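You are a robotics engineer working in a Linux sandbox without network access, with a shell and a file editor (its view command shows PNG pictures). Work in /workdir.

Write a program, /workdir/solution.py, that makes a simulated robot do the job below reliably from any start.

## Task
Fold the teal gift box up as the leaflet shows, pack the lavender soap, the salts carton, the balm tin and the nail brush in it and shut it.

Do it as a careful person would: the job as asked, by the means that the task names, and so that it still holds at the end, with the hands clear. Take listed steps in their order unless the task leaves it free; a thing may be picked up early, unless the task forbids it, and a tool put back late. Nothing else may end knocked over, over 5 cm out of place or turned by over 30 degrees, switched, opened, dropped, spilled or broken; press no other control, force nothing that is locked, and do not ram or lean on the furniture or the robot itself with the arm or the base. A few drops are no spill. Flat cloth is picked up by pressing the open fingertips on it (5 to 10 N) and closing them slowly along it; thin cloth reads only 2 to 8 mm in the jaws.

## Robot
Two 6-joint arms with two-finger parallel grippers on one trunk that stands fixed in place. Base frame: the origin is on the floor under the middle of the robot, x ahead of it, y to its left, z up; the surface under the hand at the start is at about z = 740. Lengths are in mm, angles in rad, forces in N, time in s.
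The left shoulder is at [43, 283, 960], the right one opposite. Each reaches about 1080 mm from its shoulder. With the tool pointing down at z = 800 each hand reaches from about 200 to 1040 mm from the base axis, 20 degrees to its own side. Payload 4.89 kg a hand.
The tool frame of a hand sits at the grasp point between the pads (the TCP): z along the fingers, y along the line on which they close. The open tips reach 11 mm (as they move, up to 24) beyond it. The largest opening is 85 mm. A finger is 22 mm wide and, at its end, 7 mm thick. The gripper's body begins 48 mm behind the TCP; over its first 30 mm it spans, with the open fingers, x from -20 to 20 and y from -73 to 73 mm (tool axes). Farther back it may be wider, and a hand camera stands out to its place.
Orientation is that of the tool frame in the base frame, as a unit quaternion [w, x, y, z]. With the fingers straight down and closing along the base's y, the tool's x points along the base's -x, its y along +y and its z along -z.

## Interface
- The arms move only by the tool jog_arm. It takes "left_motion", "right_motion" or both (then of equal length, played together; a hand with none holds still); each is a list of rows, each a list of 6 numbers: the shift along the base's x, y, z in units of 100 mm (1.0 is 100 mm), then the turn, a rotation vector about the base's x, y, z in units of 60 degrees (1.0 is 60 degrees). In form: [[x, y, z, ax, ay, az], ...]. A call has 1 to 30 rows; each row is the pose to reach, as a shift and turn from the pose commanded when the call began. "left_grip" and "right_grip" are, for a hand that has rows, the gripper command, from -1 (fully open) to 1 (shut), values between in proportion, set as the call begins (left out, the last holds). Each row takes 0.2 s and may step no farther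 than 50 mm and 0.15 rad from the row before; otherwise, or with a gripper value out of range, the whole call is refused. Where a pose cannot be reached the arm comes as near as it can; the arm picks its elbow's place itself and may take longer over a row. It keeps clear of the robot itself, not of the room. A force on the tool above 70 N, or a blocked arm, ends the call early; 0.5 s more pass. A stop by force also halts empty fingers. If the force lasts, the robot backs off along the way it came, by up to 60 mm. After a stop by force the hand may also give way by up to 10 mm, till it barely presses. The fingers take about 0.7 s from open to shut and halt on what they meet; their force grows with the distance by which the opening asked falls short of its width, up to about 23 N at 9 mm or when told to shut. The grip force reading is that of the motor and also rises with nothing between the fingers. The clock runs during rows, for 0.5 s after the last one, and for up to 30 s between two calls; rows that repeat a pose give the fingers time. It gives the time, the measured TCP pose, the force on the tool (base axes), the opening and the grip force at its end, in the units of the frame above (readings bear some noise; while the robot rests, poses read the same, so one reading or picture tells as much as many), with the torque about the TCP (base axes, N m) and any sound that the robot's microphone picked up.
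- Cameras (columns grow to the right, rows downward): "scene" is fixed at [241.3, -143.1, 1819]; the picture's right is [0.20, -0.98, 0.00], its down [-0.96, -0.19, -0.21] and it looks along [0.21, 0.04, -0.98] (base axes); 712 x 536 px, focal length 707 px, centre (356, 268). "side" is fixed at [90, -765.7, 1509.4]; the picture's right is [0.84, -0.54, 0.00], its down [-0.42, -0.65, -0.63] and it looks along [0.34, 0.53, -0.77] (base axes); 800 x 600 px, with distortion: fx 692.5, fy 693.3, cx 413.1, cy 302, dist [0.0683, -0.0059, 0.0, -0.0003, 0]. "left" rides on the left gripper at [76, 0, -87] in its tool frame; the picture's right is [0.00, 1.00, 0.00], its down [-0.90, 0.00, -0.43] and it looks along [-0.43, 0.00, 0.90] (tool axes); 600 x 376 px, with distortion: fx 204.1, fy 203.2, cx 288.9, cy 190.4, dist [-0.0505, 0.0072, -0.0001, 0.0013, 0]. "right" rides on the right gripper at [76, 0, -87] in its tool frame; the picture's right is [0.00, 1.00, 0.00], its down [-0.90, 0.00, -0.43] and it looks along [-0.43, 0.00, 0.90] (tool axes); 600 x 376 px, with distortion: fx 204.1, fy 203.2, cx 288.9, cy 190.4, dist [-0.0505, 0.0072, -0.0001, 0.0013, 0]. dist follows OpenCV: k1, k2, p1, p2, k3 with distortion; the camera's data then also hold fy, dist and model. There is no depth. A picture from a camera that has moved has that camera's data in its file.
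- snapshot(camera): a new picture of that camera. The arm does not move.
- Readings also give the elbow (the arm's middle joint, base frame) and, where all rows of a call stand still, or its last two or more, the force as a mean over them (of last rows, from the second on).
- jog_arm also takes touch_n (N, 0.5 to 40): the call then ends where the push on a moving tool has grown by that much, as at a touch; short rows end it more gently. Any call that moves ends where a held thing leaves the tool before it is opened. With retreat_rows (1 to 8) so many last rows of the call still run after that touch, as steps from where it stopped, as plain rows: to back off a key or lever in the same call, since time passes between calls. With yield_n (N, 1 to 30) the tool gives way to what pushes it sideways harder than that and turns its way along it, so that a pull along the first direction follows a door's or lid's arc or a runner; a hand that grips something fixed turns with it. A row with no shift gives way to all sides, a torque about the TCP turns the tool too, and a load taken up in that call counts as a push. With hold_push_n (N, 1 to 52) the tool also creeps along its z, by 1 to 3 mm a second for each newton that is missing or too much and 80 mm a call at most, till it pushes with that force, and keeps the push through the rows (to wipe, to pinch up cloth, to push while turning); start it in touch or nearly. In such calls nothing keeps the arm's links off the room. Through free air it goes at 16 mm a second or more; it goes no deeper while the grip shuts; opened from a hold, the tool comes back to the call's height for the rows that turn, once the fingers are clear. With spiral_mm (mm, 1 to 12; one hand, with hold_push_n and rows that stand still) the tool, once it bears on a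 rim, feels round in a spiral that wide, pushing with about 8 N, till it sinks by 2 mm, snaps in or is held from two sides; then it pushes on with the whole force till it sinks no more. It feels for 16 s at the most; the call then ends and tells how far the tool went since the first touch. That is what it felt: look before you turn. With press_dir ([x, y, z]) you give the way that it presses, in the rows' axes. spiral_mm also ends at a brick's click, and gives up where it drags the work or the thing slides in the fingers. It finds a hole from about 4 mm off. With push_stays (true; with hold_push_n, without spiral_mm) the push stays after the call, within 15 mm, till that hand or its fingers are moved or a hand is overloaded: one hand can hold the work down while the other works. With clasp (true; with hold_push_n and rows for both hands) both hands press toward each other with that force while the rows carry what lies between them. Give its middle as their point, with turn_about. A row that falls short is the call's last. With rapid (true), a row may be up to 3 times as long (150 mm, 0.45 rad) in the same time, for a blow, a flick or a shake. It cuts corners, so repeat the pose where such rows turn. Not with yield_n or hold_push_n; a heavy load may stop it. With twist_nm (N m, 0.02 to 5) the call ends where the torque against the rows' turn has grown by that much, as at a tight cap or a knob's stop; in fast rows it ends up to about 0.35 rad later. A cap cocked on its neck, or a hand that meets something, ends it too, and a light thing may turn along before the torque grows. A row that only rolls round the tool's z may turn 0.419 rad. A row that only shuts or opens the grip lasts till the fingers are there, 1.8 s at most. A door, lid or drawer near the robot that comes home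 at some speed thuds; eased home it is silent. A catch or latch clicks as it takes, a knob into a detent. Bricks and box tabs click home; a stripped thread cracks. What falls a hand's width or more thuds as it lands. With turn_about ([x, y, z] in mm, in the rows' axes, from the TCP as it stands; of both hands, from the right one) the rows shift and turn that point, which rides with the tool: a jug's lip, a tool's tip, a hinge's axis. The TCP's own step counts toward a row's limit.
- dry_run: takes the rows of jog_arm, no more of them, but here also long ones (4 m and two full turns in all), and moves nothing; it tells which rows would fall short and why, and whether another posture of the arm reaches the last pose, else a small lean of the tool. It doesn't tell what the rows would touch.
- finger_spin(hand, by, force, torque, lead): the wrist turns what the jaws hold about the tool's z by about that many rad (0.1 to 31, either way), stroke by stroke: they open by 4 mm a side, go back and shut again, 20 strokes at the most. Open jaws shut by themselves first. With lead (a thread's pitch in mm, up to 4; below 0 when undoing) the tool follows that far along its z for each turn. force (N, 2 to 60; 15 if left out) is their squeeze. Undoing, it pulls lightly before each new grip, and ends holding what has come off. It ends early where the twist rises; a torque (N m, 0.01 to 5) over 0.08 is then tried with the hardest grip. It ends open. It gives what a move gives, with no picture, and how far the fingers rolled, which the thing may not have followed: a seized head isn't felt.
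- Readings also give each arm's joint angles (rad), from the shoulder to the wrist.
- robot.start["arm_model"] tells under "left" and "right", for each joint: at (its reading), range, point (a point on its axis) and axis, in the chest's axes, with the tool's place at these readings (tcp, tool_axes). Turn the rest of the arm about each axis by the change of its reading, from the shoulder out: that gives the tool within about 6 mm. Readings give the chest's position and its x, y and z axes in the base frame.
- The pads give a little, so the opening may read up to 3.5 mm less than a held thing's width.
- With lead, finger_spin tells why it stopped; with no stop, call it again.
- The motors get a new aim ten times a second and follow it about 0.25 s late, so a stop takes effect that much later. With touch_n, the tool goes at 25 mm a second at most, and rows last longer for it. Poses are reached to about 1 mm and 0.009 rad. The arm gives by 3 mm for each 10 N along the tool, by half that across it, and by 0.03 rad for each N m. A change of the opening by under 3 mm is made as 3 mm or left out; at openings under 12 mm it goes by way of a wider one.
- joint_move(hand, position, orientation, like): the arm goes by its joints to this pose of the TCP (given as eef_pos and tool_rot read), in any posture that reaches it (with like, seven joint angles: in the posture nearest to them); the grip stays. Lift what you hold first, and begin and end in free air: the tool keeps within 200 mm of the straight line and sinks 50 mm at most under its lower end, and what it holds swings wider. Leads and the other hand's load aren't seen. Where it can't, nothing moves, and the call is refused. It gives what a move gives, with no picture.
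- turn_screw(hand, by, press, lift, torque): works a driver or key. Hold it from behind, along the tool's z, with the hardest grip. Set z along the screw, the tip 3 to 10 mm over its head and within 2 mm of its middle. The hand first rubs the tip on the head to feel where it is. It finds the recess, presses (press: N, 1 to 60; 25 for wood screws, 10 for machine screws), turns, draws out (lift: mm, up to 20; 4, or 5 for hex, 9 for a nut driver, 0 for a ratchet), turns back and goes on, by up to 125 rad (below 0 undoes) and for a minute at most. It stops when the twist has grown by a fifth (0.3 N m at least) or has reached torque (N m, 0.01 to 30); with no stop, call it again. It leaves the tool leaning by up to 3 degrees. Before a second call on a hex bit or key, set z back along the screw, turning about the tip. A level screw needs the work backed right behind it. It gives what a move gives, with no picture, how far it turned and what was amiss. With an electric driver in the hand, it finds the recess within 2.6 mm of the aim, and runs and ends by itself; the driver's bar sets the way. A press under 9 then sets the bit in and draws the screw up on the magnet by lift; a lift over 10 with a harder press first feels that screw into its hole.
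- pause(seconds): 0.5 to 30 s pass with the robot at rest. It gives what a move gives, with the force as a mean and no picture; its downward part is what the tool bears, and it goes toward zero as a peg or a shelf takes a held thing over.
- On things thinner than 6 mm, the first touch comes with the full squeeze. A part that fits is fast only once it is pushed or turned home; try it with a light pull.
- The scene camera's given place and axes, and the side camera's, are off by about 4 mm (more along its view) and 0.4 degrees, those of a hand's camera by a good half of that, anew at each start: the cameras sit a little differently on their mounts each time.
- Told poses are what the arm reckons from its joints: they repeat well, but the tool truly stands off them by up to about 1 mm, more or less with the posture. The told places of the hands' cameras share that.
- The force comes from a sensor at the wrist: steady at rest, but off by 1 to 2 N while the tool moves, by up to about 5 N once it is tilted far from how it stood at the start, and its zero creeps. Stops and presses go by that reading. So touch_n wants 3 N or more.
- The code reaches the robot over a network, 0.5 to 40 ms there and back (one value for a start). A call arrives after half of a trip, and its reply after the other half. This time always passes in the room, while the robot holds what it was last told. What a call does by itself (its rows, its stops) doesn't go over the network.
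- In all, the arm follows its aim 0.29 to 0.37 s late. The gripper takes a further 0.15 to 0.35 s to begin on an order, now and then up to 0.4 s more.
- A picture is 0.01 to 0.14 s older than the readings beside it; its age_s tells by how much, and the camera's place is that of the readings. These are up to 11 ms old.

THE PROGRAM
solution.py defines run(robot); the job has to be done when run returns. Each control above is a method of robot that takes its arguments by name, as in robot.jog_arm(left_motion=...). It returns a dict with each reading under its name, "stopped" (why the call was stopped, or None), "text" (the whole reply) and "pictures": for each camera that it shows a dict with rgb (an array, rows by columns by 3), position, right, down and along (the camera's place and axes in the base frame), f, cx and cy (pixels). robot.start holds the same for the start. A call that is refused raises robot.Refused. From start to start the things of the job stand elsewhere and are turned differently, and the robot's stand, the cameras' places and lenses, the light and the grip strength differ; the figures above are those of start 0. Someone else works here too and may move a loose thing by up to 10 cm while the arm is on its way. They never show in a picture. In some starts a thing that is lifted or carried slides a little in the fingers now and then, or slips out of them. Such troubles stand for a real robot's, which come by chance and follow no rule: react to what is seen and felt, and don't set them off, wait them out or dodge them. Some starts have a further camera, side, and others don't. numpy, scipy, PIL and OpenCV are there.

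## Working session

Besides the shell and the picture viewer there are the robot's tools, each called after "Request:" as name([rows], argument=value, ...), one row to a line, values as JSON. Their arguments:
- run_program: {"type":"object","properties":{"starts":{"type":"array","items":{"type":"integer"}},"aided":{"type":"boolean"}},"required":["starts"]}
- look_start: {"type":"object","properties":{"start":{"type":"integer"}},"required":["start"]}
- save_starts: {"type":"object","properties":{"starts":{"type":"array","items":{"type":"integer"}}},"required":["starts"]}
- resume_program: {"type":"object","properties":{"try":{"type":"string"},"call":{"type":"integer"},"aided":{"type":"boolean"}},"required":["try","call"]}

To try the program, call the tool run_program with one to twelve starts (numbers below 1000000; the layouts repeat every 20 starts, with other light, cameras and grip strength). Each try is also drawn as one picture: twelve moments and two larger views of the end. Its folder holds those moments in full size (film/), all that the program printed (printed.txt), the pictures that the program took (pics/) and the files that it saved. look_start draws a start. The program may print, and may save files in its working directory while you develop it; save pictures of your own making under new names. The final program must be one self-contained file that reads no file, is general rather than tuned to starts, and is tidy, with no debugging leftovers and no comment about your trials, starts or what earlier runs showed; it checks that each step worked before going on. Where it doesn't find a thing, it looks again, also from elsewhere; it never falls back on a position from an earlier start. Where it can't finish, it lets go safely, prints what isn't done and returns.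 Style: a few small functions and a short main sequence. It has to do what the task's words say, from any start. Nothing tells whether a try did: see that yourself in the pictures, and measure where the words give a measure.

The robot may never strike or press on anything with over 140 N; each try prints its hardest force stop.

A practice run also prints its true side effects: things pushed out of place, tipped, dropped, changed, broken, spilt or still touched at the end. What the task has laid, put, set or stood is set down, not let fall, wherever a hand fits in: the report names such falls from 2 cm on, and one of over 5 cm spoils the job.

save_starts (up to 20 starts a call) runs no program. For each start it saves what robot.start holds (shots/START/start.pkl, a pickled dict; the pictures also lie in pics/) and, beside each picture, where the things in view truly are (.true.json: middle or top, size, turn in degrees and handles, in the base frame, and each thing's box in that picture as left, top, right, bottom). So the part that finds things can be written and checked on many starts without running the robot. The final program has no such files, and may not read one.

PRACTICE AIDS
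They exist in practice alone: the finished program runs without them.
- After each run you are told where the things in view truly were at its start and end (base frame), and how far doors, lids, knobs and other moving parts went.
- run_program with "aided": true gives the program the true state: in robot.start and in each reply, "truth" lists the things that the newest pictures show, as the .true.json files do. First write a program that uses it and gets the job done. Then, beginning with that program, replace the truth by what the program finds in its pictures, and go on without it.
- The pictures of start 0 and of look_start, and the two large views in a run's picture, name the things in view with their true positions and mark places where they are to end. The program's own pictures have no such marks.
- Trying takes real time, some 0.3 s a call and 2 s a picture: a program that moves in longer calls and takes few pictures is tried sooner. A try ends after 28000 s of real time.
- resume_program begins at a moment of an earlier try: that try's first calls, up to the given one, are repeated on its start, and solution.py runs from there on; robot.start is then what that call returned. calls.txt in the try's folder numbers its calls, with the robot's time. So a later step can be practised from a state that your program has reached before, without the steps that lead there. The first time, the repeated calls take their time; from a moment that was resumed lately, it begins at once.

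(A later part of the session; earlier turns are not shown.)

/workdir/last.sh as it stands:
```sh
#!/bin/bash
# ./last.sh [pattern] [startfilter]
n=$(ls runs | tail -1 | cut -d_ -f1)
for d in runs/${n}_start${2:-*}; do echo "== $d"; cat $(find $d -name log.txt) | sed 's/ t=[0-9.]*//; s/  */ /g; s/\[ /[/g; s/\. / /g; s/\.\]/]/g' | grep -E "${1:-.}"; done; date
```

Request:
run_program(starts=[0,10,7,18,17,4,16,13], aided=true)

```text
start 0: the program ran to its end; ended at 523 s after 235 calls; force stops 0; side effects: none; picture: runs/018_start0/film.png
truly, at the start (base frame, mm): teal gift box middle [458.0, -221.0, 741.0], turned 164.0 degrees; lavender soap middle [563.0, 76.0, 750.0], turned 14.0 degrees; teal gift box inside top [458.0, -222.0, 743.0], turned 164.0 degrees; salts carton middle [561.0, 228.0, 750.0], turned -148.0 degrees; balm tin middle [410.0, 77.0, 749.0], turned 114.0 degrees; nail brush middle [436.0, 153.0, 750.0], turned -154.0 degrees; gift box leaflet middle [756.0, 49.0, 873.0], turned -86.0 degrees; boat leaflet middle [751.0, -440.0, 873.0], turned 90.0 degrees; teal gift box left side middle [561.0, -250.0, 741.0], turned to -0.0 degrees (shut 90.0, open 0.0); teal gift box left back ear middle [531.0, -353.0, 741.0], turned to 0.0 degrees (shut 90.0, open 0.0); teal gift box left front ear middle [591.0, -147.0, 741.0], turned to -0.0 degrees (shut 90.0, open 0.0); teal gift box back wall middle [428.0, -324.0, 741.0], turned to -0.0 degrees (shut 90.0, open 0.0); teal gift box left lid wing middle [492.0, -452.0, 741.0], turned to 0.0 degrees (shut 90.0, open 0.0); teal gift box inner wall middle [504.0, -62.0, 741.0], turned to -0.0 degrees (shut 90.0, open 0.0); teal gift box front wall middle [488.0, -117.0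, 741.0], turned to -0.0 degrees (shut 90.0, open 0.0); teal gift box wall top middle [496.0, -90.0, 741.0], turned to -0.0 degrees (shut 90.0, open 0.0)
truly, at the end (base frame, mm): teal gift box middle [466.0, -119.0, 741.0], turned 178.0 degrees; lavender soap middle [494.0, -104.0, 753.0], turned -92.0 degrees; teal gift box inside top [466.0, -121.0, 743.0], turned 178.0 degrees; salts carton middle [432.0, -96.0, 753.0], turned 178.0 degrees; balm tin middle [494.0, -166.0, 753.0], turned 22.0 degrees; nail brush middle [432.0, -153.0, 753.0], turned 178.0 degrees; teal gift box wall top middle [469.0, -41.0, 793.0], turned to 81.0 degrees (shut 90.0, open 0.0); teal gift box right front ear middle [416.0, -39.0, 767.0], turned to 89.6 degrees (shut 90.0, open 0.0); teal gift box lid flap middle [468.0, -49.0, 775.0], turned to 88.3 degrees (shut 90.0, open 0.0); teal gift box inner wall middle [469.0, -44.0, 768.0], turned to 98.1 degrees (shut 90.0, open 0.0); teal gift box front wall middle [469.0, -37.0, 767.0], turned to 89.5 degrees (shut 90.0, open 0.0); teal gift box lid middle [466.0, -126.0, 794.0], turned to 91.3 degrees (shut 90.0, open 0.0); teal gift box right lid wing middle [390.0, -120.0, 775.0], turned to 92.9 degrees (shut 90.0, open 0.0); teal gift box right side middle [384.0, -116.0, 767.0], turned to 89.5 degrees (shut 90.0, open 0.0); teal gift box left front ear middle [521.0, -43.0, 767.0], turned to 89.6 degrees (shut 90.0, open 0.0); teal gift box left lid wing middle [542.0, -125.0, 775.0], turned to 92.5 degrees (shut 90.0, open 0.0)
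truly, parts that move: teal gift box left side turns from 90 (shut) to 0 (open) degrees: -0 at the start, -0 to 155 on the way, 89.9 at the end; teal gift box left back ear turns from 90 (shut) to 0 (open) degrees: 0 at the start, -59.2 to 153.8 on the way, 89.6 at the end; teal gift box left front ear turns from 90 (shut) to 0 (open) degrees: -0 at the start, -59.2 to 153.8 on the way, 89.6 at the end; teal gift box back wall turns from 90 (shut) to 0 (open) degrees: -0 at the start, -1.6 to 37.4 on the way, 37.4 at the end; teal gift box left lid wing turns from 90 (shut) to 0 (open) degrees: 0 at the start, 0 to 158.3 on the way, 92.5 at the end; teal gift box inner wall turns from 90 (shut) to 0 (open) degrees: -0 at the start, -0.6 to 108.7 on the way, 98.1 at the end; teal gift box front wall turns from 90 (shut) to 0 (open) degrees: -0 at the start, -0 to 90.5 on the way, 89.5 at the end; teal gift box wall top turns from 90 (shut) to 0 (open) degrees: -0 at the start, -0.1 to 98.2 on the way, 81 at the end

start 10: the program ran to its end; ended at 367 s after 164 calls; force stops 1, the hardest at 70 N; side effects: none; picture: runs/018_start10/film.png
truly, at the start (base frame, mm): teal gift box middle [382.0, -195.0, 741.0], turned 165.0 degrees; lavender soap middle [353.0, 91.0, 750.0], turned 167.0 degrees; teal gift box inside top [381.0, -197.0, 743.0], turned 165.0 degrees; salts carton middle [252.0, 95.0, 750.0], turned -26.0 degrees; balm tin middle [469.0, 108.0, 749.0], turned 48.0 degrees; nail brush middle [320.0, 213.0, 750.0], turned -22.0 degrees; boat leaflet middle [651.0, -440.0, 873.0], turned 90.0 degrees; teal gift box left back ear middle [458.0, -325.0, 741.0], turned to 0.0 degrees (shut 90.0, open 0.0); teal gift box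 left side middle [485.0, -222.0, 741.0], turned to -0.0 degrees (shut 90.0, open 0.0); gift box leaflet middle [648.0, 68.0, 873.0], turned -90.0 degrees; teal gift box left lid wing middle [421.0, -425.0, 741.0], turned to 0.0 degrees (shut 90.0, open 0.0); teal gift box back wall middle [354.0, -299.0, 741.0], turned to -0.0 degrees (shut 90.0, open 0.0); teal gift box left front ear middle [513.0, -118.0, 741.0], turned to -0.0 degrees (shut 90.0, open 0.0); teal gift box lid middle [328.0, -397.0, 741.0], turned to 0.0 degrees (shut 90.0, open 0.0); teal gift box front wall middle [409.0, -91.0, 741.0], turned to -0.0 degrees (shut 90.0, open 0.0); teal gift box wall top middle [416.0, -63.0, 741.0], turned to -0.0 degrees (shut 90.0, open 0.0)
truly, at the end (base frame, mm): teal gift box middle [380.0, -95.0, 742.0], turned 179.0 degrees; lavender soap middle [353.0, 91.0, 750.0], turned 167.0 degrees; teal gift box inside top [380.0, -97.0, 743.0], turned 179.0 degrees; salts carton middle [252.0, 95.0, 750.0], turned -26.0 degrees; balm tin middle [469.0, 108.0, 749.0], turned 48.0 degrees; nail brush middle [320.0, 213.0, 750.0], turned -22.0 degrees; teal gift box lid flap middle [377.0, -402.0, 742.0], turned to 0.1 degrees (shut 90.0, open 0.0); teal gift box lid middle [378.0, -304.0, 741.0], turned to 0.0 degrees (shut 90.0, open 0.0); teal gift box right lid wing middle [302.0, -307.0, 761.0], turned to 92.6 degrees (shut 90.0, open 0.0); teal gift box back wall middle [379.0, -202.0, 742.0], turned to -0.1 degrees (shut 90.0, open 0.0); teal gift box right back ear middle [326.0, -173.0, 767.0], turned to 89.9 degrees (shut 90.0, open 0.0); teal gift box left back ear middle [432.0, -174.0, 767.0], turned to 89.4 degrees (shut 90.0, open 0.0); teal gift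 box left lid wing middle [474.0, -309.0, 742.0], turned to 0.1 degrees (shut 90.0, open 0.0); teal gift box right side middle [298.0, -94.0, 767.0], turned to 90.0 degrees (shut 90.0, open 0.0); teal gift box left side middle [461.0, -96.0, 767.0], turned to 90.0 degrees (shut 90.0, open 0.0); teal gift box wall top middle [380.0, -17.0, 793.0], turned to 81.3 degrees (shut 90.0, open 0.0)
truly, parts that move: teal gift box left back ear turns from 90 (shut) to 0 (open) degrees: 0 at the start, -61.6 to 153.6 on the way, 89.4 at the end; teal gift box left side turns from 90 (shut) to 0 (open) degrees: -0 at the start, -0 to 155.8 on the way, 90 at the end; teal gift box left lid wing turns from 90 (shut) to 0 (open) degrees: 0 at the start, 0 to 0.1 on the way, 0.1 at the end; teal gift box back wall turns from 90 (shut) to 0 (open) degrees: -0 at the start, -1.7 to 0.2 on the way, -0.1 at the end; teal gift box left front ear turns from 90 (shut) to 0 (open) degrees: -0 at the start, -61.6 to 154 on the way, 89.6 at the end; teal gift box lid turns from 90 (shut) to 0 (open) degrees: 0 at the start, 0 to 1.4 on the way, 0 at the end; teal gift box front wall turns from 90 (shut) to 0 (open) degrees: -0 at the start, -0 to 90.5 on the way, 89.5 at the end; teal gift box wall top turns from 90 (shut) to 0 (open) degrees: -0 at the start, -0.1 to 98.2 on the way, 81.3 at the end

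start 7: the program ran to its end; ended at 466 s after 214 calls; force stops 0; side effects: none; picture: runs/018_start7/film.png
truly, at the start (base frame, mm): teal gift box middle [413.0, -136.0, 741.0], turned 160.0 degrees; lavender soap middle [539.0, 167.0, 750.0], turned -66.0 degrees; teal gift box inside top [413.0, -137.0, 743.0], turned 160.0 degrees; salts carton middle [402.0, 297.0, 750.0], turned 46.0 degrees; balm tin middle [336.0, 150.0, 749.0], turned 70.0 degrees; nail brush middle [322.0, 352.0, 750.0], turned 101.0 degrees; teal gift box left front ear middle [550.0, -71.0, 741.0], turned to -0.0 degrees (shut 90.0, open 0.0); gift box leaflet middle [705.0, 125.0, 873.0], turned -92.0 degrees; teal gift box left side middle [514.0, -172.0, 741.0], turned to -0.0 degrees (shut 90.0, open 0.0); teal gift box wall top middle [459.0, -8.0, 741.0], turned to -0.0 degrees (shut 90.0, open 0.0); teal gift box front wall middle [449.0, -35.0, 741.0], turned to -0.0 degrees (shut 90.0, open 0.0); teal gift box inner wall middle [469.0, 19.0, 741.0], turned to -0.0 degrees (shut 90.0, open 0.0); boat leaflet middle [701.0, -340.0, 873.0], turned 90.0 degrees; teal gift box left back ear middle [478.0, -272.0, 741.0], turned to 0.0 degrees (shut 90.0, open 0.0); teal gift box right front ear middle [349.0, 2.0, 741.0], turned to -0.0 degrees (shut 90.0, open 0.0); teal gift box back wall middle [377.0, -237.0, 741.0], turned to -0.0 degrees (shut 90.0, open 0.0)
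truly, at the end (base frame, mm): teal gift box middle [426.0, -68.0, 741.0], turned 179.0 degrees; lavender soap middle [455.0, -52.0, 753.0], turned -91.0 degrees; teal gift box inside top [426.0, -69.0, 743.0], turned 179.0 degrees; salts carton middle [391.0, -46.0, 753.0], turned -1.0 degrees; balm tin middle [456.0, -112.0, 753.0], turned -20.0 degrees; nail brush middle [322.0, 352.0, 750.0], turned 101.0 degrees; teal gift box lid flap middle [423.0, -299.0, 883.0], turned to 85.7 degrees (shut 90.0, open 0.0); teal gift box left lid wing middle [500.0, -242.0, 837.0], turned to 93.6 degrees (shut 90.0, open 0.0); teal gift box lid middle [424.0, -250.0, 819.0], turned to -0.3 degrees (shut 90.0, open 0.0); teal gift box right lid wing middle [348.0, -240.0, 837.0], turned to 91.4 degrees (shut 90.0, open 0.0); boat leaflet middle [701.0, -340.0, 873.0], turned 90.0 degrees; teal gift box right front ear middle [374.0, 11.0, 768.0], turned to 89.9 degrees (shut 90.0, open 0.0); teal gift box wall top middle [427.0, 11.0, 793.0], turned to 81.3 degrees (shut 90.0, open 0.0); teal gift box front wall middle [427.0, 14.0, 767.0], turned to 89.5 degrees (shut 90.0, open 0.0); teal gift box inner wall middle [427.0, 7.0, 768.0], turned to 97.8 degrees (shut 90.0, open 0.0); teal gift box left front ear middle [479.0, 10.0, 767.0], turned to 89.6 degrees (shut 90.0, open 0.0)
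truly, parts that move: teal gift box left front ear turns from 90 (shut) to 0 (open) degrees: -0 at the start, -51.1 to 154.4 on the way, 89.6 at the end; teal gift box left side turns from 90 (shut) to 0 (open) degrees: -0 at the start, -0 to 152.7 on the way, 89.8 at the end; teal gift box wall top turns from 90 (shut) to 0 (open) degrees: -0 at the start, -0 to 98.3 on the way, 81.3 at the end; teal gift box front wall turns from 90 (shut) to 0 (open) degrees: -0 at the start, -0 to 90.5 on the way, 89.5 at the end; teal gift box inner wall turns from 90 (shut) to 0 (open) degrees: -0 at the start, -1 to 108.9 on the way, 97.8 at the end; teal gift box left back ear turns from 90 (shut) to 0 (open) degrees: 0 at the start, -51.1 to 153.3 on the way, 89.5 at the end; teal gift box right front ear turns from 90 (shut) to 0 (open) degrees: -0 at the start, -65.8 to 154.3 on the way, 89.9 at the end; teal gift box back wall turns from 90 (shut) to 0 (open) degrees: -0 at the start, -2.5 to 37.7 on the way, 37.7 at the end

start 18: the program ran to its end; ended at 533 s after 239 calls; force stops 0; side effects: none; picture: runs/018_start18/film.png
truly, at the start (base frame, mm): teal gift box middle [526.0, -126.0, 741.0], turned 174.0 degrees; lavender soap middle [650.0, 294.0, 750.0], turned 175.0 degrees; teal gift box inside top [526.0, -128.0, 743.0], turned 174.0 degrees; salts carton middle [641.0, 148.0, 750.0], turned 62.0 degrees; balm tin middle [658.0, 66.0, 749.0], turned -179.0 degrees; nail brush middle [534.0, 141.0, 750.0], turned 47.0 degrees; teal gift box back wall middle [515.0, -233.0, 741.0], turned to -0.0 degrees (shut 90.0, open 0.0); teal gift box left side middle [633.0, -138.0, 741.0], turned to -0.0 degrees (shut 90.0, open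 0.0); teal gift box left back ear middle [621.0, -244.0, 741.0], turned to 0.0 degrees (shut 90.0, open 0.0); teal gift box right side middle [420.0, -115.0, 741.0], turned to -0.0 degrees (shut 90.0, open 0.0); teal gift box right back ear middle [409.0, -221.0, 741.0], turned to 0.0 degrees (shut 90.0, open 0.0); teal gift box front wall middle [538.0, -20.0, 741.0], turned to -0.0 degrees (shut 90.0, open 0.0); teal gift box lid middle [504.0, -334.0, 741.0], turned to 0.0 degrees (shut 90.0, open 0.0); teal gift box left front ear middle [644.0, -31.0, 741.0], turned to -0.0 degrees (shut 90.0, open 0.0); teal gift box wall top middle [541.0, 9.0, 741.0], turned to -0.0 degrees (shut 90.0, open 0.0); teal gift box right front ear middle [431.0, -8.0, 741.0], turned to -0.0 degrees (shut 90.0, open 0.0)
truly, at the end (base frame, mm): teal gift box middle [532.0, -84.0, 741.0], turned -167.0 degrees; lavender soap middle [555.0, -62.0, 753.0], turned 103.0 degrees; teal gift box inside top [532.0, -86.0, 743.0], turned -167.0 degrees; salts carton middle [491.0, -70.0, 753.0], turned 13.0 degrees; balm tin middle [569.0, -121.0, 753.0], turned 103.0 degrees; nail brush middle [505.0, -125.0, 753.0], turned 12.0 degrees; teal gift box wall top middle [514.0, -8.0, 793.0], turned to 85.8 degrees (shut 90.0, open 0.0); teal gift box lid flap middle [552.0, -169.0, 936.0], turned to 76.5 degrees (shut 90.0, open 0.0); teal gift box right front ear middle [463.0, -20.0, 768.0], turned to 89.6 degrees (shut 90.0, open 0.0); teal gift box front wall middle [513.0, -5.0, 767.0], turned to 89.5 degrees (shut 90.0, open 0.0); teal gift box inner wall middle [515.0, -12.0, 768.0], turned to 93.4 degrees (shut 90.0, open 0.0); teal gift box left front ear middle [565.0, 4.0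, 767.0], turned to 89.6 degrees (shut 90.0, open 0.0); teal gift box left lid wing middle [627.0, -156.0, 859.0], turned to 92.4 degrees (shut 90.0, open 0.0); teal gift box right side middle [452.0, -103.0, 767.0], turned to 89.0 degrees (shut 90.0, open 0.0); teal gift box lid middle [558.0, -193.0, 856.0], turned to 44.4 degrees (shut 90.0, open 0.0); teal gift box right lid wing middle [478.0, -191.0, 859.0], turned to 91.1 degrees (shut 90.0, open 0.0)
truly, parts that move: teal gift box back wall turns from 90 (shut) to 0 (open) degrees: -0 at the start, -1.7 to 36.9 on the way, 36.9 at the end; teal gift box left side turns from 90 (shut) to 0 (open) degrees: -0 at the start, -0 to 155.6 on the way, 90 at the end; teal gift box left back ear turns from 90 (shut) to 0 (open) degrees: 0 at the start, -61 to 153.9 on the way, 89.7 at the end; teal gift box right side turns from 90 (shut) to 0 (open) degrees: -0 at the start, -0 to 156 on the way, 89 at the end; teal gift box right back ear turns from 90 (shut) to 0 (open) degrees: 0 at the start, -62.6 to 153.6 on the way, 89.5 at the end; teal gift box front wall turns from 90 (shut) to 0 (open) degrees: -0 at the start, -0 to 90.5 on the way, 89.5 at the end; teal gift box lid turns from 90 (shut) to 0 (open) degrees: 0 at the start, -0.3 to 77.9 on the way, 44.4 at the end; teal gift box left front ear turns from 90 (shut) to 0 (open) degrees: -0 at the start, -61 to 153.6 on the way, 89.6 at the end

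start 17: the program ran to its end; ended at 541 s after 245 calls; force stops 0; side effects: none; picture: runs/018_start17/film.png
truly, at the start (base frame, mm): teal gift box middle [351.0, -148.0, 741.0], turned -164.0 degrees; lavender soap middle [339.0, 117.0, 750.0], turned -151.0 degrees; teal gift box inside top [352.0, -149.0, 743.0], turned -164.0 degrees; salts carton middle [446.0, 160.0, 750.0], turned 105.0 degrees; balm tin middle [388.0, 238.0, 749.0], turned 101.0 degrees; nail brush middle [286.0, 241.0, 750.0], turned -84.0 degrees; gift box leaflet middle [662.0, 94.0, 873.0], turned -91.0 degrees; teal gift box left side middle [454.0, -119.0, 741.0], turned to -0.0 degrees (shut 90.0, open 0.0); teal gift box left back ear middle [483.0, -221.0, 741.0], turned to 0.0 degrees (shut 90.0, open 0.0); teal gift box left front ear middle [425.0, -15.0, 741.0], turned to -0.0 degrees (shut 90.0, open 0.0); teal gift box back wall middle [381.0, -251.0, 741.0], turned to -0.0 degrees (shut 90.0, open 0.0); boat leaflet middle [651.0, -390.0, 873.0], turned 90.0 degrees; teal gift box left lid wing middle [502.0, -326.0, 741.0], turned to 0.0 degrees (shut 90.0, open 0.0); teal gift box front wall middle [322.0, -44.0, 741.0], turned to -0.0 degrees (shut 90.0, open 0.0); teal gift box wall top middle [314.0, -17.0, 741.0], turned to -0.0 degrees (shut 90.0, open 0.0); teal gift box inner wall middle [307.0, 11.0, 741.0], turned to -0.0 degrees (shut 90.0, open 0.0)
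truly, at the end (base frame, mm): teal gift box middle [390.0, -67.0, 741.0], turned -170.0 degrees; lavender soap middle [340.0, 118.0, 750.0], turned -149.0 degrees; teal gift box inside top [390.0, -69.0, 743.0], turned -170.0 degrees; salts carton middle [352.0, -51.0, 753.0], turned -170.0 degrees; balm tin middle [398.0, 224.0, 750.0], turned 104.0 degrees; nail brush middle [363.0, -107.0, 753.0], turned 10.0 degrees; teal gift box wall top middle [377.0, 10.0, 793.0], turned to 86.3 degrees (shut 90.0, open 0.0); teal gift box right front ear middle [325.0, 1.0, 768.0], turned to 89.6 degrees (shut 90.0, open 0.0); teal gift box front wall middle [376.0, 14.0, 767.0], turned to 89.5 degrees (shut 90.0, open 0.0); teal gift box inner wall middle [378.0, 7.0, 768.0], turned to 92.9 degrees (shut 90.0, open 0.0); teal gift box lid flap middle [408.0, -175.0, 936.0], turned to 81.0 degrees (shut 90.0, open 0.0); teal gift box left front ear middle [429.0, 19.0, 767.0], turned to 89.6 degrees (shut 90.0, open 0.0); teal gift box right side middle [309.0, -81.0, 767.0], turned to 89.0 degrees (shut 90.0, open 0.0); teal gift box left lid wing middle [482.0, -157.0, 859.0], turned to 92.8 degrees (shut 90.0, open 0.0); teal gift box left side middle [470.0, -54.0, 767.0], turned to 89.9 degrees (shut 90.0, open 0.0); teal gift box lid middle [411.0, -189.0, 855.0], turned to 39.3 degrees (shut 90.0, open 0.0)
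truly, parts that move: teal gift box left side turns from 90 (shut) to 0 (open) degrees: -0 at the start, -0 to 154.8 on the way, 89.9 at the end; teal gift box left back ear turns from 90 (shut) to 0 (open) degrees: 0 at the start, -58.4 to 154.1 on the way, 89.5 at the end; teal gift box left front ear turns from 90 (shut) to 0 (open) degrees: -0 at the start, -58.5 to 154 on the way, 89.6 at the end; teal gift box back wall turns from 90 (shut) to 0 (open) degrees: -0 at the start, -1.7 to 37.2 on the way, 37.2 at the end; teal gift box left lid wing turns from 90 (shut) to 0 (open) degrees: 0 at the start, 0 to 158.7 on the way, 92.8 at the end; teal gift box front wall turns from 90 (shut) to 0 (open) degrees: -0 at the start, -0 to 90.5 on the way, 89.5 at the end; teal gift box wall top turns from 90 (shut) to 0 (open) degrees: -0 at the start, -0.1 to 98.3 on the way, 86.3 at the end; teal gift box inner wall turns from 90 (shut) to 0 (open) degrees: -0 at the start, -0.7 to 109.1 on the way, 92.9 at the end

start 4: the program ran to its end; ended at 534 s after 247 calls; force stops 0; side effects: none; picture: runs/018_start4/film.png
truly, at the start (base frame, mm): teal gift box middle [447.0, -225.0, 741.0], turned -174.0 degrees; lavender soap middle [494.0, 271.0, 750.0], turned -120.0 degrees; teal gift box inside top [448.0, -227.0, 743.0], turned -174.0 degrees; salts carton middle [388.0, 111.0, 750.0], turned 76.0 degrees; balm tin middle [500.0, 126.0, 749.0], turned -60.0 degrees; nail brush middle [454.0, 192.0, 750.0], turned 8.0 degrees; gift box leaflet middle [699.0, 0.0, 873.0], turned -90.0 degrees; teal gift box left front ear middle [542.0, -107.0, 741.0], turned to -0.0 degrees (shut 90.0, open 0.0); teal gift box left side middle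 [554.0, -214.0, 741.0], turned to -0.0 degrees (shut 90.0, open 0.0); teal gift box front wall middle [436.0, -118.0, 741.0], turned to -0.0 degrees (shut 90.0, open 0.0); teal gift box wall top middle [433.0, -90.0, 741.0], turned to -0.0 degrees (shut 90.0, open 0.0); teal gift box inner wall middle [430.0, -61.0, 741.0], turned to -0.0 degrees (shut 90.0, open 0.0); teal gift box left back ear middle [565.0, -320.0, 741.0], turned to 0.0 degrees (shut 90.0, open 0.0); teal gift box back wall middle [459.0, -332.0, 741.0], turned to -0.0 degrees (shut 90.0, open 0.0); boat leaflet middle [701.0, -440.0, 873.0], turned 90.0 degrees; teal gift box right front ear middle [330.0, -130.0, 741.0], turned to -0.0 degrees (shut 90.0, open 0.0)
truly, at the end (base frame, mm): teal gift box middle [436.0, -114.0, 741.0], turned -174.0 degrees; lavender soap middle [463.0, -97.0, 753.0], turned 96.0 degrees; teal gift box inside top [437.0, -116.0, 743.0], turned -174.0 degrees; salts carton middle [399.0, -98.0, 753.0], turned -174.0 degrees; balm tin middle [471.0, -157.0, 753.0], turned -144.0 degrees; nail brush middle [407.0, -153.0, 753.0], turned 6.0 degrees; teal gift box wall top middle [428.0, -36.0, 793.0], turned to 89.7 degrees (shut 90.0, open 0.0); teal gift box right front ear middle [376.0, -42.0, 767.0], turned to 89.6 degrees (shut 90.0, open 0.0); teal gift box front wall middle [428.0, -33.0, 767.0], turned to 89.4 degrees (shut 90.0, open 0.0); teal gift box inner wall middle [429.0, -40.0, 767.0], turned to 89.5 degrees (shut 90.0, open 0.0); teal gift box lid flap middle [448.0, -223.0, 935.0], turned to 82.0 degrees (shut 90.0, open 0.0); teal gift box left front ear middle [480.0, -31.0, 767.0], turned to 89.6 degrees (shut 90.0, open 0.0); teal gift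 box right side middle [355.0, -123.0, 767.0], turned to 89.3 degrees (shut 90.0, open 0.0); teal gift box left lid wing middle [523.0, -210.0, 859.0], turned to 93.4 degrees (shut 90.0, open 0.0); teal gift box left side middle [518.0, -106.0, 767.0], turned to 89.9 degrees (shut 90.0, open 0.0); teal gift box lid middle [450.0, -237.0, 855.0], turned to 39.3 degrees (shut 90.0, open 0.0)
truly, parts that move: teal gift box left front ear turns from 90 (shut) to 0 (open) degrees: -0 at the start, -57.8 to 153.7 on the way, 89.6 at the end; teal gift box left side turns from 90 (shut) to 0 (open) degrees: -0 at the start, -0 to 154.6 on the way, 89.9 at the end; teal gift box front wall turns from 90 (shut) to 0 (open) degrees: -0 at the start, -0 to 90.5 on the way, 89.4 at the end; teal gift box wall top turns from 90 (shut) to 0 (open) degrees: -0 at the start, -0.1 to 98.2 on the way, 89.7 at the end; teal gift box inner wall turns from 90 (shut) to 0 (open) degrees: -0 at the start, -1.3 to 108.7 on the way, 89.5 at the end; teal gift box left back ear turns from 90 (shut) to 0 (open) degrees: 0 at the start, -57.7 to 153.8 on the way, 89.6 at the end; teal gift box back wall turns from 90 (shut) to 0 (open) degrees: -0 at the start, -1.3 to 37.4 on the way, 37.4 at the end; teal gift box right front ear turns from 90 (shut) to 0 (open) degrees: -0 at the start, -62.5 to 154.1 on the way, 89.6 at the end

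start 16: the program ran to its end; ended at 283 s after 124 calls; force stops 1, the hardest at 70 N; side effects: guest box front is still touched; guest box inner is still touched; picture: runs/018_start16/film.png
truly, at the start (base frame, mm): teal gift box middle [378.0, -41.0, 741.0], turned -175.0 degrees; lavender soap middle [327.0, 318.0, 750.0], turned 83.0 degrees; teal gift box inside top [378.0, -42.0, 743.0], turned -175.0 degrees; salts carton middle [468.0, 180.0, 750.0], turned -2.0 degrees; balm tin middle [385.0, 217.0, 749.0], turned 23.0 degrees; nail brush middle [296.0, 178.0, 750.0], turned 107.0 degrees; teal gift box left side middle [485.0, -32.0, 741.0], turned to -0.0 degrees (shut 90.0, open 0.0); teal gift box left back ear middle [494.0, -138.0, 741.0], turned to 0.0 degrees (shut 90.0, open 0.0); gift box leaflet middle [681.0, 190.0, 873.0], turned -82.0 degrees; teal gift box left front ear middle [476.0, 76.0, 741.0], turned to -0.0 degrees (shut 90.0, open 0.0); teal gift box back wall middle [388.0, -148.0, 741.0], turned to -0.0 degrees (shut 90.0, open 0.0); teal gift box left lid wing middle [493.0, -244.0, 741.0], turned to 0.0 degrees (shut 90.0, open 0.0); teal gift box front wall middle [369.0, 66.0, 741.0], turned to -0.0 degrees (shut 90.0, open 0.0); teal gift box wall top middle [367.0, 95.0, 741.0], turned to -0.0 degrees (shut 90.0, open 0.0); boat leaflet middle [701.0, -340.0, 873.0], turned 90.0 degrees; teal gift box lid middle [396.0, -249.0, 741.0], turned to 0.0 degrees (shut 90.0, open 0.0)
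truly, at the end (base frame, mm): teal gift box middle [436.0, -154.0, 822.0], turned 180.0 degrees; lavender soap middle [327.0, 318.0, 750.0], turned 83.0 degrees; teal gift box inside top [436.0, -156.0, 823.0], turned 180.0 degrees; salts carton middle [468.0, 180.0, 750.0], turned -2.0 degrees; balm tin middle [385.0, 217.0, 749.0], turned 23.0 degrees; nail brush middle [296.0, 178.0, 750.0], turned 107.0 degrees; teal gift box wall top middle [437.0, -88.0, 890.0], turned to 77.6 degrees (shut 90.0, open 0.0); teal gift box front wall middle [437.0, -79.0, 865.0], turned to 88.9 degrees (shut 90.0, open 0.0); teal gift box inner wall middle [437.0, -91.0, 864.0], turned to 91.4 degrees (shut 90.0, open 0.0); teal gift box right front ear middle [384.0, -83.0, 864.0], turned to 89.6 degrees (shut 90.0, open 0.0); teal gift box left front ear middle [489.0, -83.0, 864.0], turned to 89.5 degrees (shut 90.0, open 0.0); teal gift box right back ear middle [383.0, -236.0, 830.0], turned to 89.1 degrees (shut 90.0, open 0.0); teal gift box left back ear middle [489.0, -236.0, 830.0], turned to 89.1 degrees (shut 90.0, open 0.0); teal gift box back wall middle [436.0, -259.0, 802.0], turned to 6.6 degrees (shut 90.0, open 0.0); teal gift box right side middle [355.0, -159.0, 847.0], turned to 90.0 degrees (shut 90.0, open 0.0); teal gift box left side middle [518.0, -160.0, 847.0], turned to 89.9 degrees (shut 90.0, open 0.0)
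truly, parts that move: teal gift box left side turns from 90 (shut) to 0 (open) degrees: -0 at the start, -0 to 154.3 on the way, 89.9 at the end; teal gift box left back ear turns from 90 (shut) to 0 (open) degrees: 0 at the start, -56.7 to 153.7 on the way, 89.1 at the end; teal gift box left front ear turns from 90 (shut) to 0 (open) degrees: -0 at the start, -56.7 to 153.5 on the way, 89.5 at the end; teal gift box back wall turns from 90 (shut) to 0 (open) degrees: -0 at the start, -1.6 to 29.7 on the way, 6.6 at the end; teal gift box left lid wing turns from 90 (shut) to 0 (open) degrees: 0 at the start, 0 to 0.1 on the way, 0.1 at the end; teal gift box front wall turns from 90 (shut) to 0 (open) degrees: -0 at the start, -0 to 90.5 on the way, 88.9 at the end; teal gift box wall top turns from 90 (shut) to 0 (open) degrees: -0 at the start, -0.1 to 98.2 on the way, 77.6 at the end; teal gift box lid turns from 90 (shut) to 0 (open) degrees: 0 at the start, 0 to 1.2 on the way, 0 at the end

start 13: the program ran to its end; ended at 211 s after 95 calls; force stops 1, the hardest at 70 N; side effects: none; picture: runs/018_start13/film.png
truly, at the start (base frame, mm): teal gift box middle [391.0, -23.0, 741.0], turned -175.0 degrees; lavender soap middle [476.0, 197.0, 750.0], turned -134.0 degrees; teal gift box inside top [391.0, -24.0, 743.0], turned -175.0 degrees; salts carton middle [462.0, 302.0, 750.0], turned -86.0 degrees; balm tin middle [390.0, 239.0, 749.0], turned -56.0 degrees; nail brush middle [277.0, 216.0, 750.0], turned -21.0 degrees; gift box leaflet middle [662.0, 115.0, 873.0], turned -90.0 degrees; teal gift box left side middle [498.0, -12.0, 741.0], turned to -0.0 degrees (shut 90.0, open 0.0); teal gift box left back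 ear middle [508.0, -119.0, 741.0], turned to 0.0 degrees (shut 90.0, open 0.0); teal gift box left front ear middle [487.0, 95.0, 741.0], turned to -0.0 degrees (shut 90.0, open 0.0); teal gift box back wall middle [401.0, -129.0, 741.0], turned to -0.0 degrees (shut 90.0, open 0.0); teal gift box left lid wing middle [507.0, -225.0, 741.0], turned to 0.0 degrees (shut 90.0, open 0.0); teal gift box front wall middle [381.0, 84.0, 741.0], turned to -0.0 degrees (shut 90.0, open 0.0); teal gift box lid middle [411.0, -231.0, 741.0], turned to 0.0 degrees (shut 90.0, open 0.0); teal gift box wall top middle [378.0, 113.0, 741.0], turned to -0.0 degrees (shut 90.0, open 0.0); boat leaflet middle [651.0, -340.0, 873.0], turned 90.0 degrees
truly, at the end (base frame, mm): teal gift box middle [408.0, -158.0, 742.0], turned -180.0 degrees; lavender soap middle [476.0, 197.0, 750.0], turned -134.0 degrees; teal gift box inside top [408.0, -160.0, 743.0], turned -180.0 degrees; salts carton middle [462.0, 302.0, 750.0], turned -86.0 degrees; balm tin middle [390.0, 239.0, 749.0], turned -56.0 degrees; nail brush middle [277.0, 216.0, 750.0], turned -21.0 degrees; teal gift box right back ear middle [355.0, -237.0, 767.0], turned to 89.9 degrees (shut 90.0, open 0.0); teal gift box left back ear middle [462.0, -236.0, 768.0], turned to 89.7 degrees (shut 90.0, open 0.0); teal gift box right side middle [326.0, -158.0, 767.0], turned to 89.7 degrees (shut 90.0, open 0.0); teal gift box left side middle [490.0, -158.0, 767.0], turned to 88.6 degrees (shut 90.0, open 0.0); teal gift box back wall middle [408.0, -265.0, 742.0], turned to -0.0 degrees (shut 90.0, open 0.0); teal gift box right front ear middle [355.0, -80.0, 767.0], turned to 90.2 degrees (shut 90.0, open 0.0); teal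 gift box left front ear middle [460.0, -79.0, 768.0], turned to 89.9 degrees (shut 90.0, open 0.0); teal gift box inner wall middle [407.0, 7.0, 745.0], turned to -0.6 degrees (shut 90.0, open 0.0); teal gift box wall top middle [407.0, -22.0, 742.0], turned to 5.8 degrees (shut 90.0, open 0.0); teal gift box front wall middle [407.0, -51.0, 742.0], turned to 0.1 degrees (shut 90.0, open 0.0)
truly, parts that move: teal gift box left side turns from 90 (shut) to 0 (open) degrees: -0 at the start, -0 to 153 on the way, 88.6 at the end; teal gift box left back ear turns from 90 (shut) to 0 (open) degrees: 0 at the start, -52.2 to 154 on the way, 89.7 at the end; teal gift box left front ear turns from 90 (shut) to 0 (open) degrees: -0 at the start, -52.2 to 154.2 on the way, 89.9 at the end; teal gift box back wall turns from 90 (shut) to 0 (open) degrees: -0 at the start, -1.4 to -0 on the way, -0 at the end; teal gift box left lid wing turns from 90 (shut) to 0 (open) degrees: 0 at the start, 0 to 0.1 on the way, 0.1 at the end; teal gift box front wall turns from 90 (shut) to 0 (open) degrees: -0 at the start, -0 to 10 on the way, 0.1 at the end; teal gift box lid turns from 90 (shut) to 0 (open) degrees: 0 at the start, 0 to 1.1 on the way, -0 at the end; teal gift box wall top turns from 90 (shut) to 0 (open) degrees: -0 at the start, -0.1 to 23 on the way, 5.8 at the end
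```

```bash
cd /workdir; for s in 0 18 4; do echo "== $s"; ./last.sh . $s | awk '/nail brush \[/{n=1} n' | cut -c1-150; done
```

```text
== 0
 nail brush [-32.8 -35.2 13 ] 178.0 0
[held] #211 l:-38,83,57 F-2,2,15
[bw70] #213 r:22,-119,188 F0,1,-2 w56 l:-38,83,57 F-2,2,15 lid=3
[bw90] #214 r:22,-57,196 F0,1,-2 w56 l:-38,84,57 F-2,2,15 lid=6
[lid30] #215 r:22,7,177 F1,1,-1 w57 l:-38,84,57 F-2,2,15 lid=29
[lid45] #216 r:22,35,156 F0,1,0 w56 l:-38,84,57 F-2,2,15 lid=44
[lid60] #217 r:22,57,122 F0,1,0 w57 l:-38,84,57 F-2,2,15 lid=59
[tuck112] #218 r:22,43,115 F0,1,0 w56 l:-38,84,57 F-2,2,14
[tuck106] #219 r:22,38,112 F0,2,0 w57 l:-38,84,57 F-2,2,15
[tuck100] #220 r:22,32,108 F0,2,0 w57 l:-38,84,57 F-2,2,15 flap=90 lid=64
[lid69] #221 r:22,39,90 F1,1,1 w57 l:-38,84,57 F-2,2,15 flap=93 lid=71
[lid73] #222 r:22,41,81 F0,1,1 w57 l:-38,84,57 F-2,2,15 lid=75
[lid77] #223 r:22,43,73 F0,1,1 w57 l:-38,84,57 F-1,2,14 flap=94 lid=79
[freed] #224 r:22,62,92 F0,1,-1 w56 l:-38,84,57 F-1,3,15 flap=97 lid=77
[lid84] #225 r:22,65,78 F1,1,0 w56 l:-38,84,57 F-2,2,14 flap=95 lid=84
[lid90] #226 r:22,66,65 F0,1,0 w56 l:-38,84,57 F-1,2,14 flap=91 lid=90
[lid92.5] #227 r:22,66,60 F1,2,1 w56 l:-38,84,57 F-2,2,14 flap=88 lid=92
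[dwelt] #228 r:22,66,60 F1,2,1 w56 l:-38,84,57 F-1,2,14
[eased] #229 r:22,66,73 F0,1,-2 w56
[SHUT] #231 r:22,66,191 F0,1,-1 w56 l:-39,84,150 F0,1,0 top=81 rfe=90 flap=88 iw=98 fw=90 lid=91 rlw=93 rs=90 lfe=90 llw=92
[SHUT] #235 top=81 rfe=90 flap=88 iw=98 fw=90 lid=91 rlw=93 rs=90 lfe=90 llw=92
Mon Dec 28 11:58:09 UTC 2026
== 18
 nail brush [-33 -34 13] 0.0 0
[held] #215 l:-38,84,56 F-2,2,17
[bw70] #217 r:22,-120,187 F1,0,0 w56 l:-38,84,55 F0,1,17 lid=3
[bw90] #218 r:22,-57,195 F1,0,0 w56 l:-38,84,55 F0,1,17 lid=6
[lid30] #219 r:22,6,178 F1,-1,1 w57 l:-38,84,55 F0,1,17 lid=29
[lid45] #220 r:22,34,156 F1,0,1 w56 l:-38,84,55 F0,1,17 lid=44
[lid60] #221 r:22,56,123 F1,-1,1 w56 l:-38,84,55 F0,1,17 lid=59
[tuck112] #222 r:22,42,115 F1,1,1 w56 l:-38,84,55 F0,1,17
[tuck106] #223 r:22,38,112 F0,1,1 w57 l:-38,84,55 F0,1,17 flap=81 lid=60
[tuck100] #224 r:22,32,109 F1,1,1 w57 l:-38,84,55 F0,1,17 flap=85 lid=67
[lid69] #225 r:22,39,90 F1,1,1 w57 l:-38,84,55 F0,1,17 flap=87 lid=74
[lid73] #226 r:22,41,82 F1,1,1 w57 l:-38,84,55 F0,1,17 flap=90 lid=77
[lid77] #227 r:22,43,76 F-1,0,8 w58 l:-38,84,55 F0,1,17
 #228 ['stopped in row 1 (right hand): the held thing left the tool; the commanded pose is now the measured one'] [-1.9, 0.2, 2.6] [0.0, -0.2, 2.4]
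[freed] #230 r:24,60,95 F4,-5,9 w58 l:-39,85,50 F-3,3,4 box(7,3,8) flap=95 lid=73
 #231 ["stopped in row 3 (right hand): the force on the tool changed by as much as was asked; the commanded pose now lies on the row's line, as far al
[lid84] #231 r:23,61,93 F1,0,2 w57 l:-39,85,50 F-1,1,3 box(13,8,13) top=86 flap=93 iw=93 lid=76
[dwelt] #232 r:22,62,94 F2,0,3 w57 l:-39,85,50 F-1,1,3 box(13,8,13) flap=90 lid=78
[eased] #233 r:22,62,107 F1,0,1 w56 box(13,8,13) flap=76 lid=73
[SHUT] #235 r:22,62,190 F0,1,0 w56 l:-39,85,150 F-1,0,2 box(13,8,13) top=86 flap=76 rfe=90 fw=90 iw=93 lfe=90 llw=92 rs=89 lid=44 rlw=91
[SHUT] #239 box(13,8,13) top=86 flap=76 rfe=90 fw=90 iw=93 lfe=90 llw=92 rs=89 lid=44 rlw=91
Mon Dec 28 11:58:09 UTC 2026
== 4
 nail brush [-33.4 -35.6 13 ] -1.0 0
[held] #222 l:-39,83,57 F-1,3,13
[bw70] #224 r:22,-119,187 F-1,-1,0 w56 l:-39,83,57 F-1,3,13 lid=3
[bw90] #225 r:22,-56,194 F-1,-1,0 w56 l:-39,83,57 F-1,3,13 lid=6
[lid30] #226 r:22,8,176 F0,-2,0 w56 l:-39,83,57 F-1,3,13 lid=29
[lid45] #227 r:22,35,155 F-1,-1,1 w56 l:-39,83,57 F-1,3,13 lid=44
[lid60] #228 r:22,57,121 F0,-1,2 w56 l:-39,83,57 F-1,3,13 lid=59
[tuck112] #229 r:22,44,113 F0,-1,1 w56 l:-39,83,57 F-1,4,13
[tuck106] #230 r:22,38,111 F0,0,2 w56 l:-39,83,57 F-1,3,13 flap=84
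[tuck100] #231 r:22,33,108 F1,0,2 w56 l:-39,83,57 F-1,3,13 flap=88 lid=66
[lid69] #232 r:22,40,89 F1,-1,2 w56 l:-39,83,57 F0,3,13 flap=90 lid=73
[lid73] #233 r:22,42,80 F1,-2,2 w56 l:-39,83,57 F-1,3,13 lid=77
[lid77] #234 r:22,43,76 F-1,-3,12 w58 l:-39,83,57 F0,3,13
 #235 ['stopped in row 1 (right hand): the held thing left the tool; the commanded pose is now the measured one'] [-0.3, 3.7, 0.5] [1.2, -3.0, 3.1]
[freed] #237 r:24,61,94 F3,-7,6 w58 l:-39,83,57 F-4,5,13 box(6,5,5) flap=96 lid=73
 #238 ["stopped in row 3 (right hand): the force on the tool changed by as much as was asked; the commanded pose now lies on the row's line, as far al
[lid84] #239 r:23,63,94 F1,-1,3 w57 l:-39,83,56 F-5,4,13 box(8,8,7) flap=93 top=90 iw=89
[dwelt] #240 r:23,63,94 F2,-1,4 w57 l:-39,83,56 F-5,4,13 box(8,8,7)
[eased] #241 r:22,63,107 F0,-1,0 w56 box(8,8,7) flap=91 lid=72
[SHUT] #243 r:22,63,189 F-1,0,0 w56 l:-38,83,149 F0,2,-2 box(8,8,7) top=90 rfe=90 fw=89 iw=90 flap=82 lfe=90 rs=89 llw=93 ls=90 lid=39
[SHUT] #247 box(8,8,7) top=90 rfe=90 fw=89 iw=90 flap=82 lfe=90 rs=89 llw=93 ls=90 lid=39
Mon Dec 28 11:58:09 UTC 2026
```

```bash
cd /workdir && for s in 10 13 ; do echo "== $s"; ./last.sh . $s | tail -7 | cut -c1-220; done; echo == 16; ./last.sh . 16 | tail -14 | cut -c1-220; echo == 7;  ./last.sh . 7 | tail -4 | cut -c1-250; echo == 17;  ./last.sh . 17 | grep -E "took|set|soap|tin" | cut -c1-200; ./last.sh "engaged|pinched|42\]|push|TROUBLE" | cut -c1-120
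```

```text
== 10
[FOLDED] #149 l:-113,-195,80 F0,0,-1 rlw=93 rbe=90 lbe=89 rs=90 ls=90
[pressed] #152 l:1,20,3 F-1,2,9 r:20,-230,3 F-2,0,9
[dragged] #153 l:3,20,3 F4,1,8 r:22,-230,3 F3,-1,7 box(8,-1,-1)
[held] #159 l:1,-190,5 F-3,9,40
 #162 ['stopped in row 5 (right hand): the force on the tool passed its limit at 70 N (the readings are from after the stop); the commanded pose is now the measured one'] [-0.1, -0.2, 2.3] [0.0, 0.6, 3.3]
TROUBLE far_flaps the arm was stopped: stopped in row 5 (right hand): the force on the tool passed its limit at 70 N (the readings are from after the stop); the commanded pose is now the measured one
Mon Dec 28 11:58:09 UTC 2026
== 13
[EAR] #83 l:-42,-78,80 F-1,0,-1 w26 rbe=90 rs=90 lbe=90 ls=89 rfe=90
[held] #88 r:-0,-38,5 F-1,-4,35
[preload 3.7] #91 l:-0,199,-1 F-2,11,10
[prised] #92 l:-0,182,48 F0,6,2 iw=14 top=23 fw=10
 #93 ['stopped in row 3 (right hand): the force on the tool passed its limit at 70 N (the readings are from after the stop); the commanded pose is now the measured one'] [-0.4, 0.1, 0.3] [0.8, -2.1, 1.6]
TROUBLE front the arm was stopped: stopped in row 3 (right hand): the force on the tool passed its limit at 70 N (the readings are from after the stop); the commanded pose is now the measured one
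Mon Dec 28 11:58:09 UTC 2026
== 16
[preload 6.3] #102 l:-1,198,-1 F-3,13,9
[prised] #103 l:-1,179,46 F0,2,-1 iw=9 top=21 fw=19
[rest] #104 l:-1,207,25 F0,0,1 iw=0 top=8 fw=3
[engaged 5.6] #107 l:-0,198,1 F0,9,2
[prised] #109 l:-0,145,87 F-1,1,0 iw=9 top=22 fw=44
[rest] #110 l:-1,199,48 F1,-1,1 iw=0 top=8 fw=17
[90] #113 l:-1,119,92 F0,1,2 w56 iw=9 top=21 fw=78
[over] #114 l:-0,73,56 F1,-1,3 w56 top=76 iw=12 fw=90
[down] #118 l:-1,78,19 F0,-2,4 w57 top=98 iw=44
[42] #119 l:-0,78,14 F0,-3,4 w42 iw=57
[pinched] #120 l:-0,75,13 F0,-11,6 w20 box(0,2,0) iw=77 top=87
 #122 ['stopped in row 4 (right hand): the force on the tool passed its limit at 70 N (the readings are from after the stop); the commanded pose is now the measured one'] [0.1, 0.9, 1.7] [0.5, -1.1, 0.9]
TROUBLE front the arm was stopped: stopped in row 4 (right hand): the force on the tool passed its limit at 70 N (the readings are from after the stop); the commanded pose is now the measured one
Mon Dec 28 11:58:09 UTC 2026
== 7
 balm tin [30.8 -43.5 13 ] -20.0 0
 #212 ["left hand out of reach, approached as far as the arm can: row 25 (row 25: the arm would meet the robot's body; short by 9.0 mm and 0.0 rad)"] [0.9, 0.4, 0.4] [0.1, 0.0, 0.3]
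TROUBLE pack the arm was stopped: out of reach
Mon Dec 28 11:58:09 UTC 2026
== 17
[took lavender soap] #193 l:-41,187,8 F0,0,-1 w44
[set] #196 l:28,16,10 F0,1,0 w37
 lavender soap [-40 188 10] -149.0 0
[took salts carton] #200 l:66,230,7 F0,0,0 w40
[set] #202 l:-35,22,11 F0,0,0 w40
[took balm tin] #206 l:9,308,8 F0,0,4 w39
[set] #208 l:30,-45,10 F0,0,0 w36
 balm tin [18 294 10] 104.0 0
[took nail brush] #212 l:-94,311,7 F0,1,0 w30
[set] #214 l:-33,-35,11 F0,0,1 w30
== runs/018_start0
[engaged 3.9] #91 l:0,199,1 F-2,9,1
[42] #103 l:0,78,13 F-1,-2,4 w43 iw=57
[pinched] #104 l:-0,75,14 F-3,-8,6 w20 iw=78 fw=89 top=86
[pinched] #106 l:0,81,11 F-1,-1,3 w9 box(-0,2,0) iw=109 top=71
[push53] #110 l:0,77,54 F0,0,4 box(-0,2,0) top=80 iw=99
[push50] #111 l:0,77,54 F-1,1,10 box(-0,2,0)
== runs/018_start10
[engaged 4.5] #92 l:0,198,1 F-1,10,1
[engaged 12.7] #106 l:0,190,1 F-1,8,3 iw=4 top=18 fw=15
[42] #118 l:0,77,13 F-1,-1,3 w43 iw=56
[pinched] #119 l:0,76,13 F-2,-4,5 w19 box(1,2,0) iw=84 fw=89 top=82
[pinched] #121 l:0,81,11 F0,2,2 w9 box(1,2,0) iw=109 top=71
[push53] #125 l:1,76,54 F1,0,3 box(1,2,0) top=80 iw=99
[push50] #126 l:1,76,54 F0,1,8 box(1,2,0)
TROUBLE far_flaps the arm was stopped: stopped in row 5 (right hand): the force on the tool passed its limit at 70 N (th
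== runs/018_start13
TROUBLE front the arm was stopped: stopped in row 3 (right hand): the force on the tool passed its limit at 70 N (the re
== runs/018_start16
[engaged 4.5] #96 l:-0,199,1 F1,9,1
[engaged 5.6] #107 l:-0,198,1 F0,9,2
[42] #119 l:-0,78,14 F0,-3,4 w42 iw=57
[pinched] #120 l:-0,75,13 F0,-11,6 w20 box(0,2,0) iw=77 top=87
TROUBLE front the arm was stopped: stopped in row 4 (right hand): the force on the tool passed its limit at 70 N (the re
== runs/018_start17
[engaged 4.9] #93 l:-0,198,1 F0,10,0
[42] #105 l:-1,78,13 F0,-1,3 w42 iw=58
[pinched] #106 l:-0,76,13 F0,-4,7 w17 iw=92 fw=89 top=77
[pinched] #108 l:-0,80,11 F1,-5,1 w9 iw=109 top=71
[push53] #112 l:-0,77,54 F0,1,4 top=81 iw=98
[push50] #113 l:-0,77,54 F-1,2,11
== runs/018_start18
[engaged 5.7] #93 l:-0,199,1 F1,11,1
[42] #105 l:-0,78,13 F0,-3,4 w42 iw=57
[pinched] #106 l:-1,75,13 F-2,-8,7 w19 box(-0,2,0) iw=84 fw=89 top=82
[pinched] #108 l:-1,81,11 F0,-2,4 w9 box(-0,2,0) iw=109 top=72
[push53] #112 l:-0,78,54 F-2,0,4 box(1,2,0) top=80 iw=99
[push50] #113 l:-0,78,54 F-3,1,9 box(1,2,0)
== runs/018_start4
[engaged 4.3] #96 l:-0,199,0 F1,9,0
[42] #108 l:-1,77,12 F-1,-1,2 w42 iw=58
[pinched] #109 l:-1,75,13 F-3,-4,6 w20 box(1,2,0) iw=82 fw=89 top=84
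[pinched] #111 l:-1,80,11 F-2,1,3 w9 box(1,2,0) iw=109 top=72
[push53] #115 l:-1,76,54 F0,0,3 box(1,2,0) top=81 iw=98
[push50] #116 l:-1,76,54 F-1,2,10 box(1,2,0)
== runs/018_start7
[engaged 5.6] #98 l:-0,199,1 F0,12,2
[42] #110 l:-0,78,13 F1,-1,3 w43 iw=58
[pinched] #111 l:-0,76,13 F-2,-4,7 w19 box(-0,2,0) iw=82 top=83
[pinched] #113 l:-0,81,12 F-1,3,4 w9 box(-0,3,0) iw=109 top=71
[push53] #117 l:0,78,54 F-1,1,2 box(-0,3,0) top=79 iw=100
[push50] #118 l:0,78,53 F0,2,8 box(-0,3,0)
TROUBLE pack the arm was stopped: out of reach
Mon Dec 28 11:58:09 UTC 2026
```

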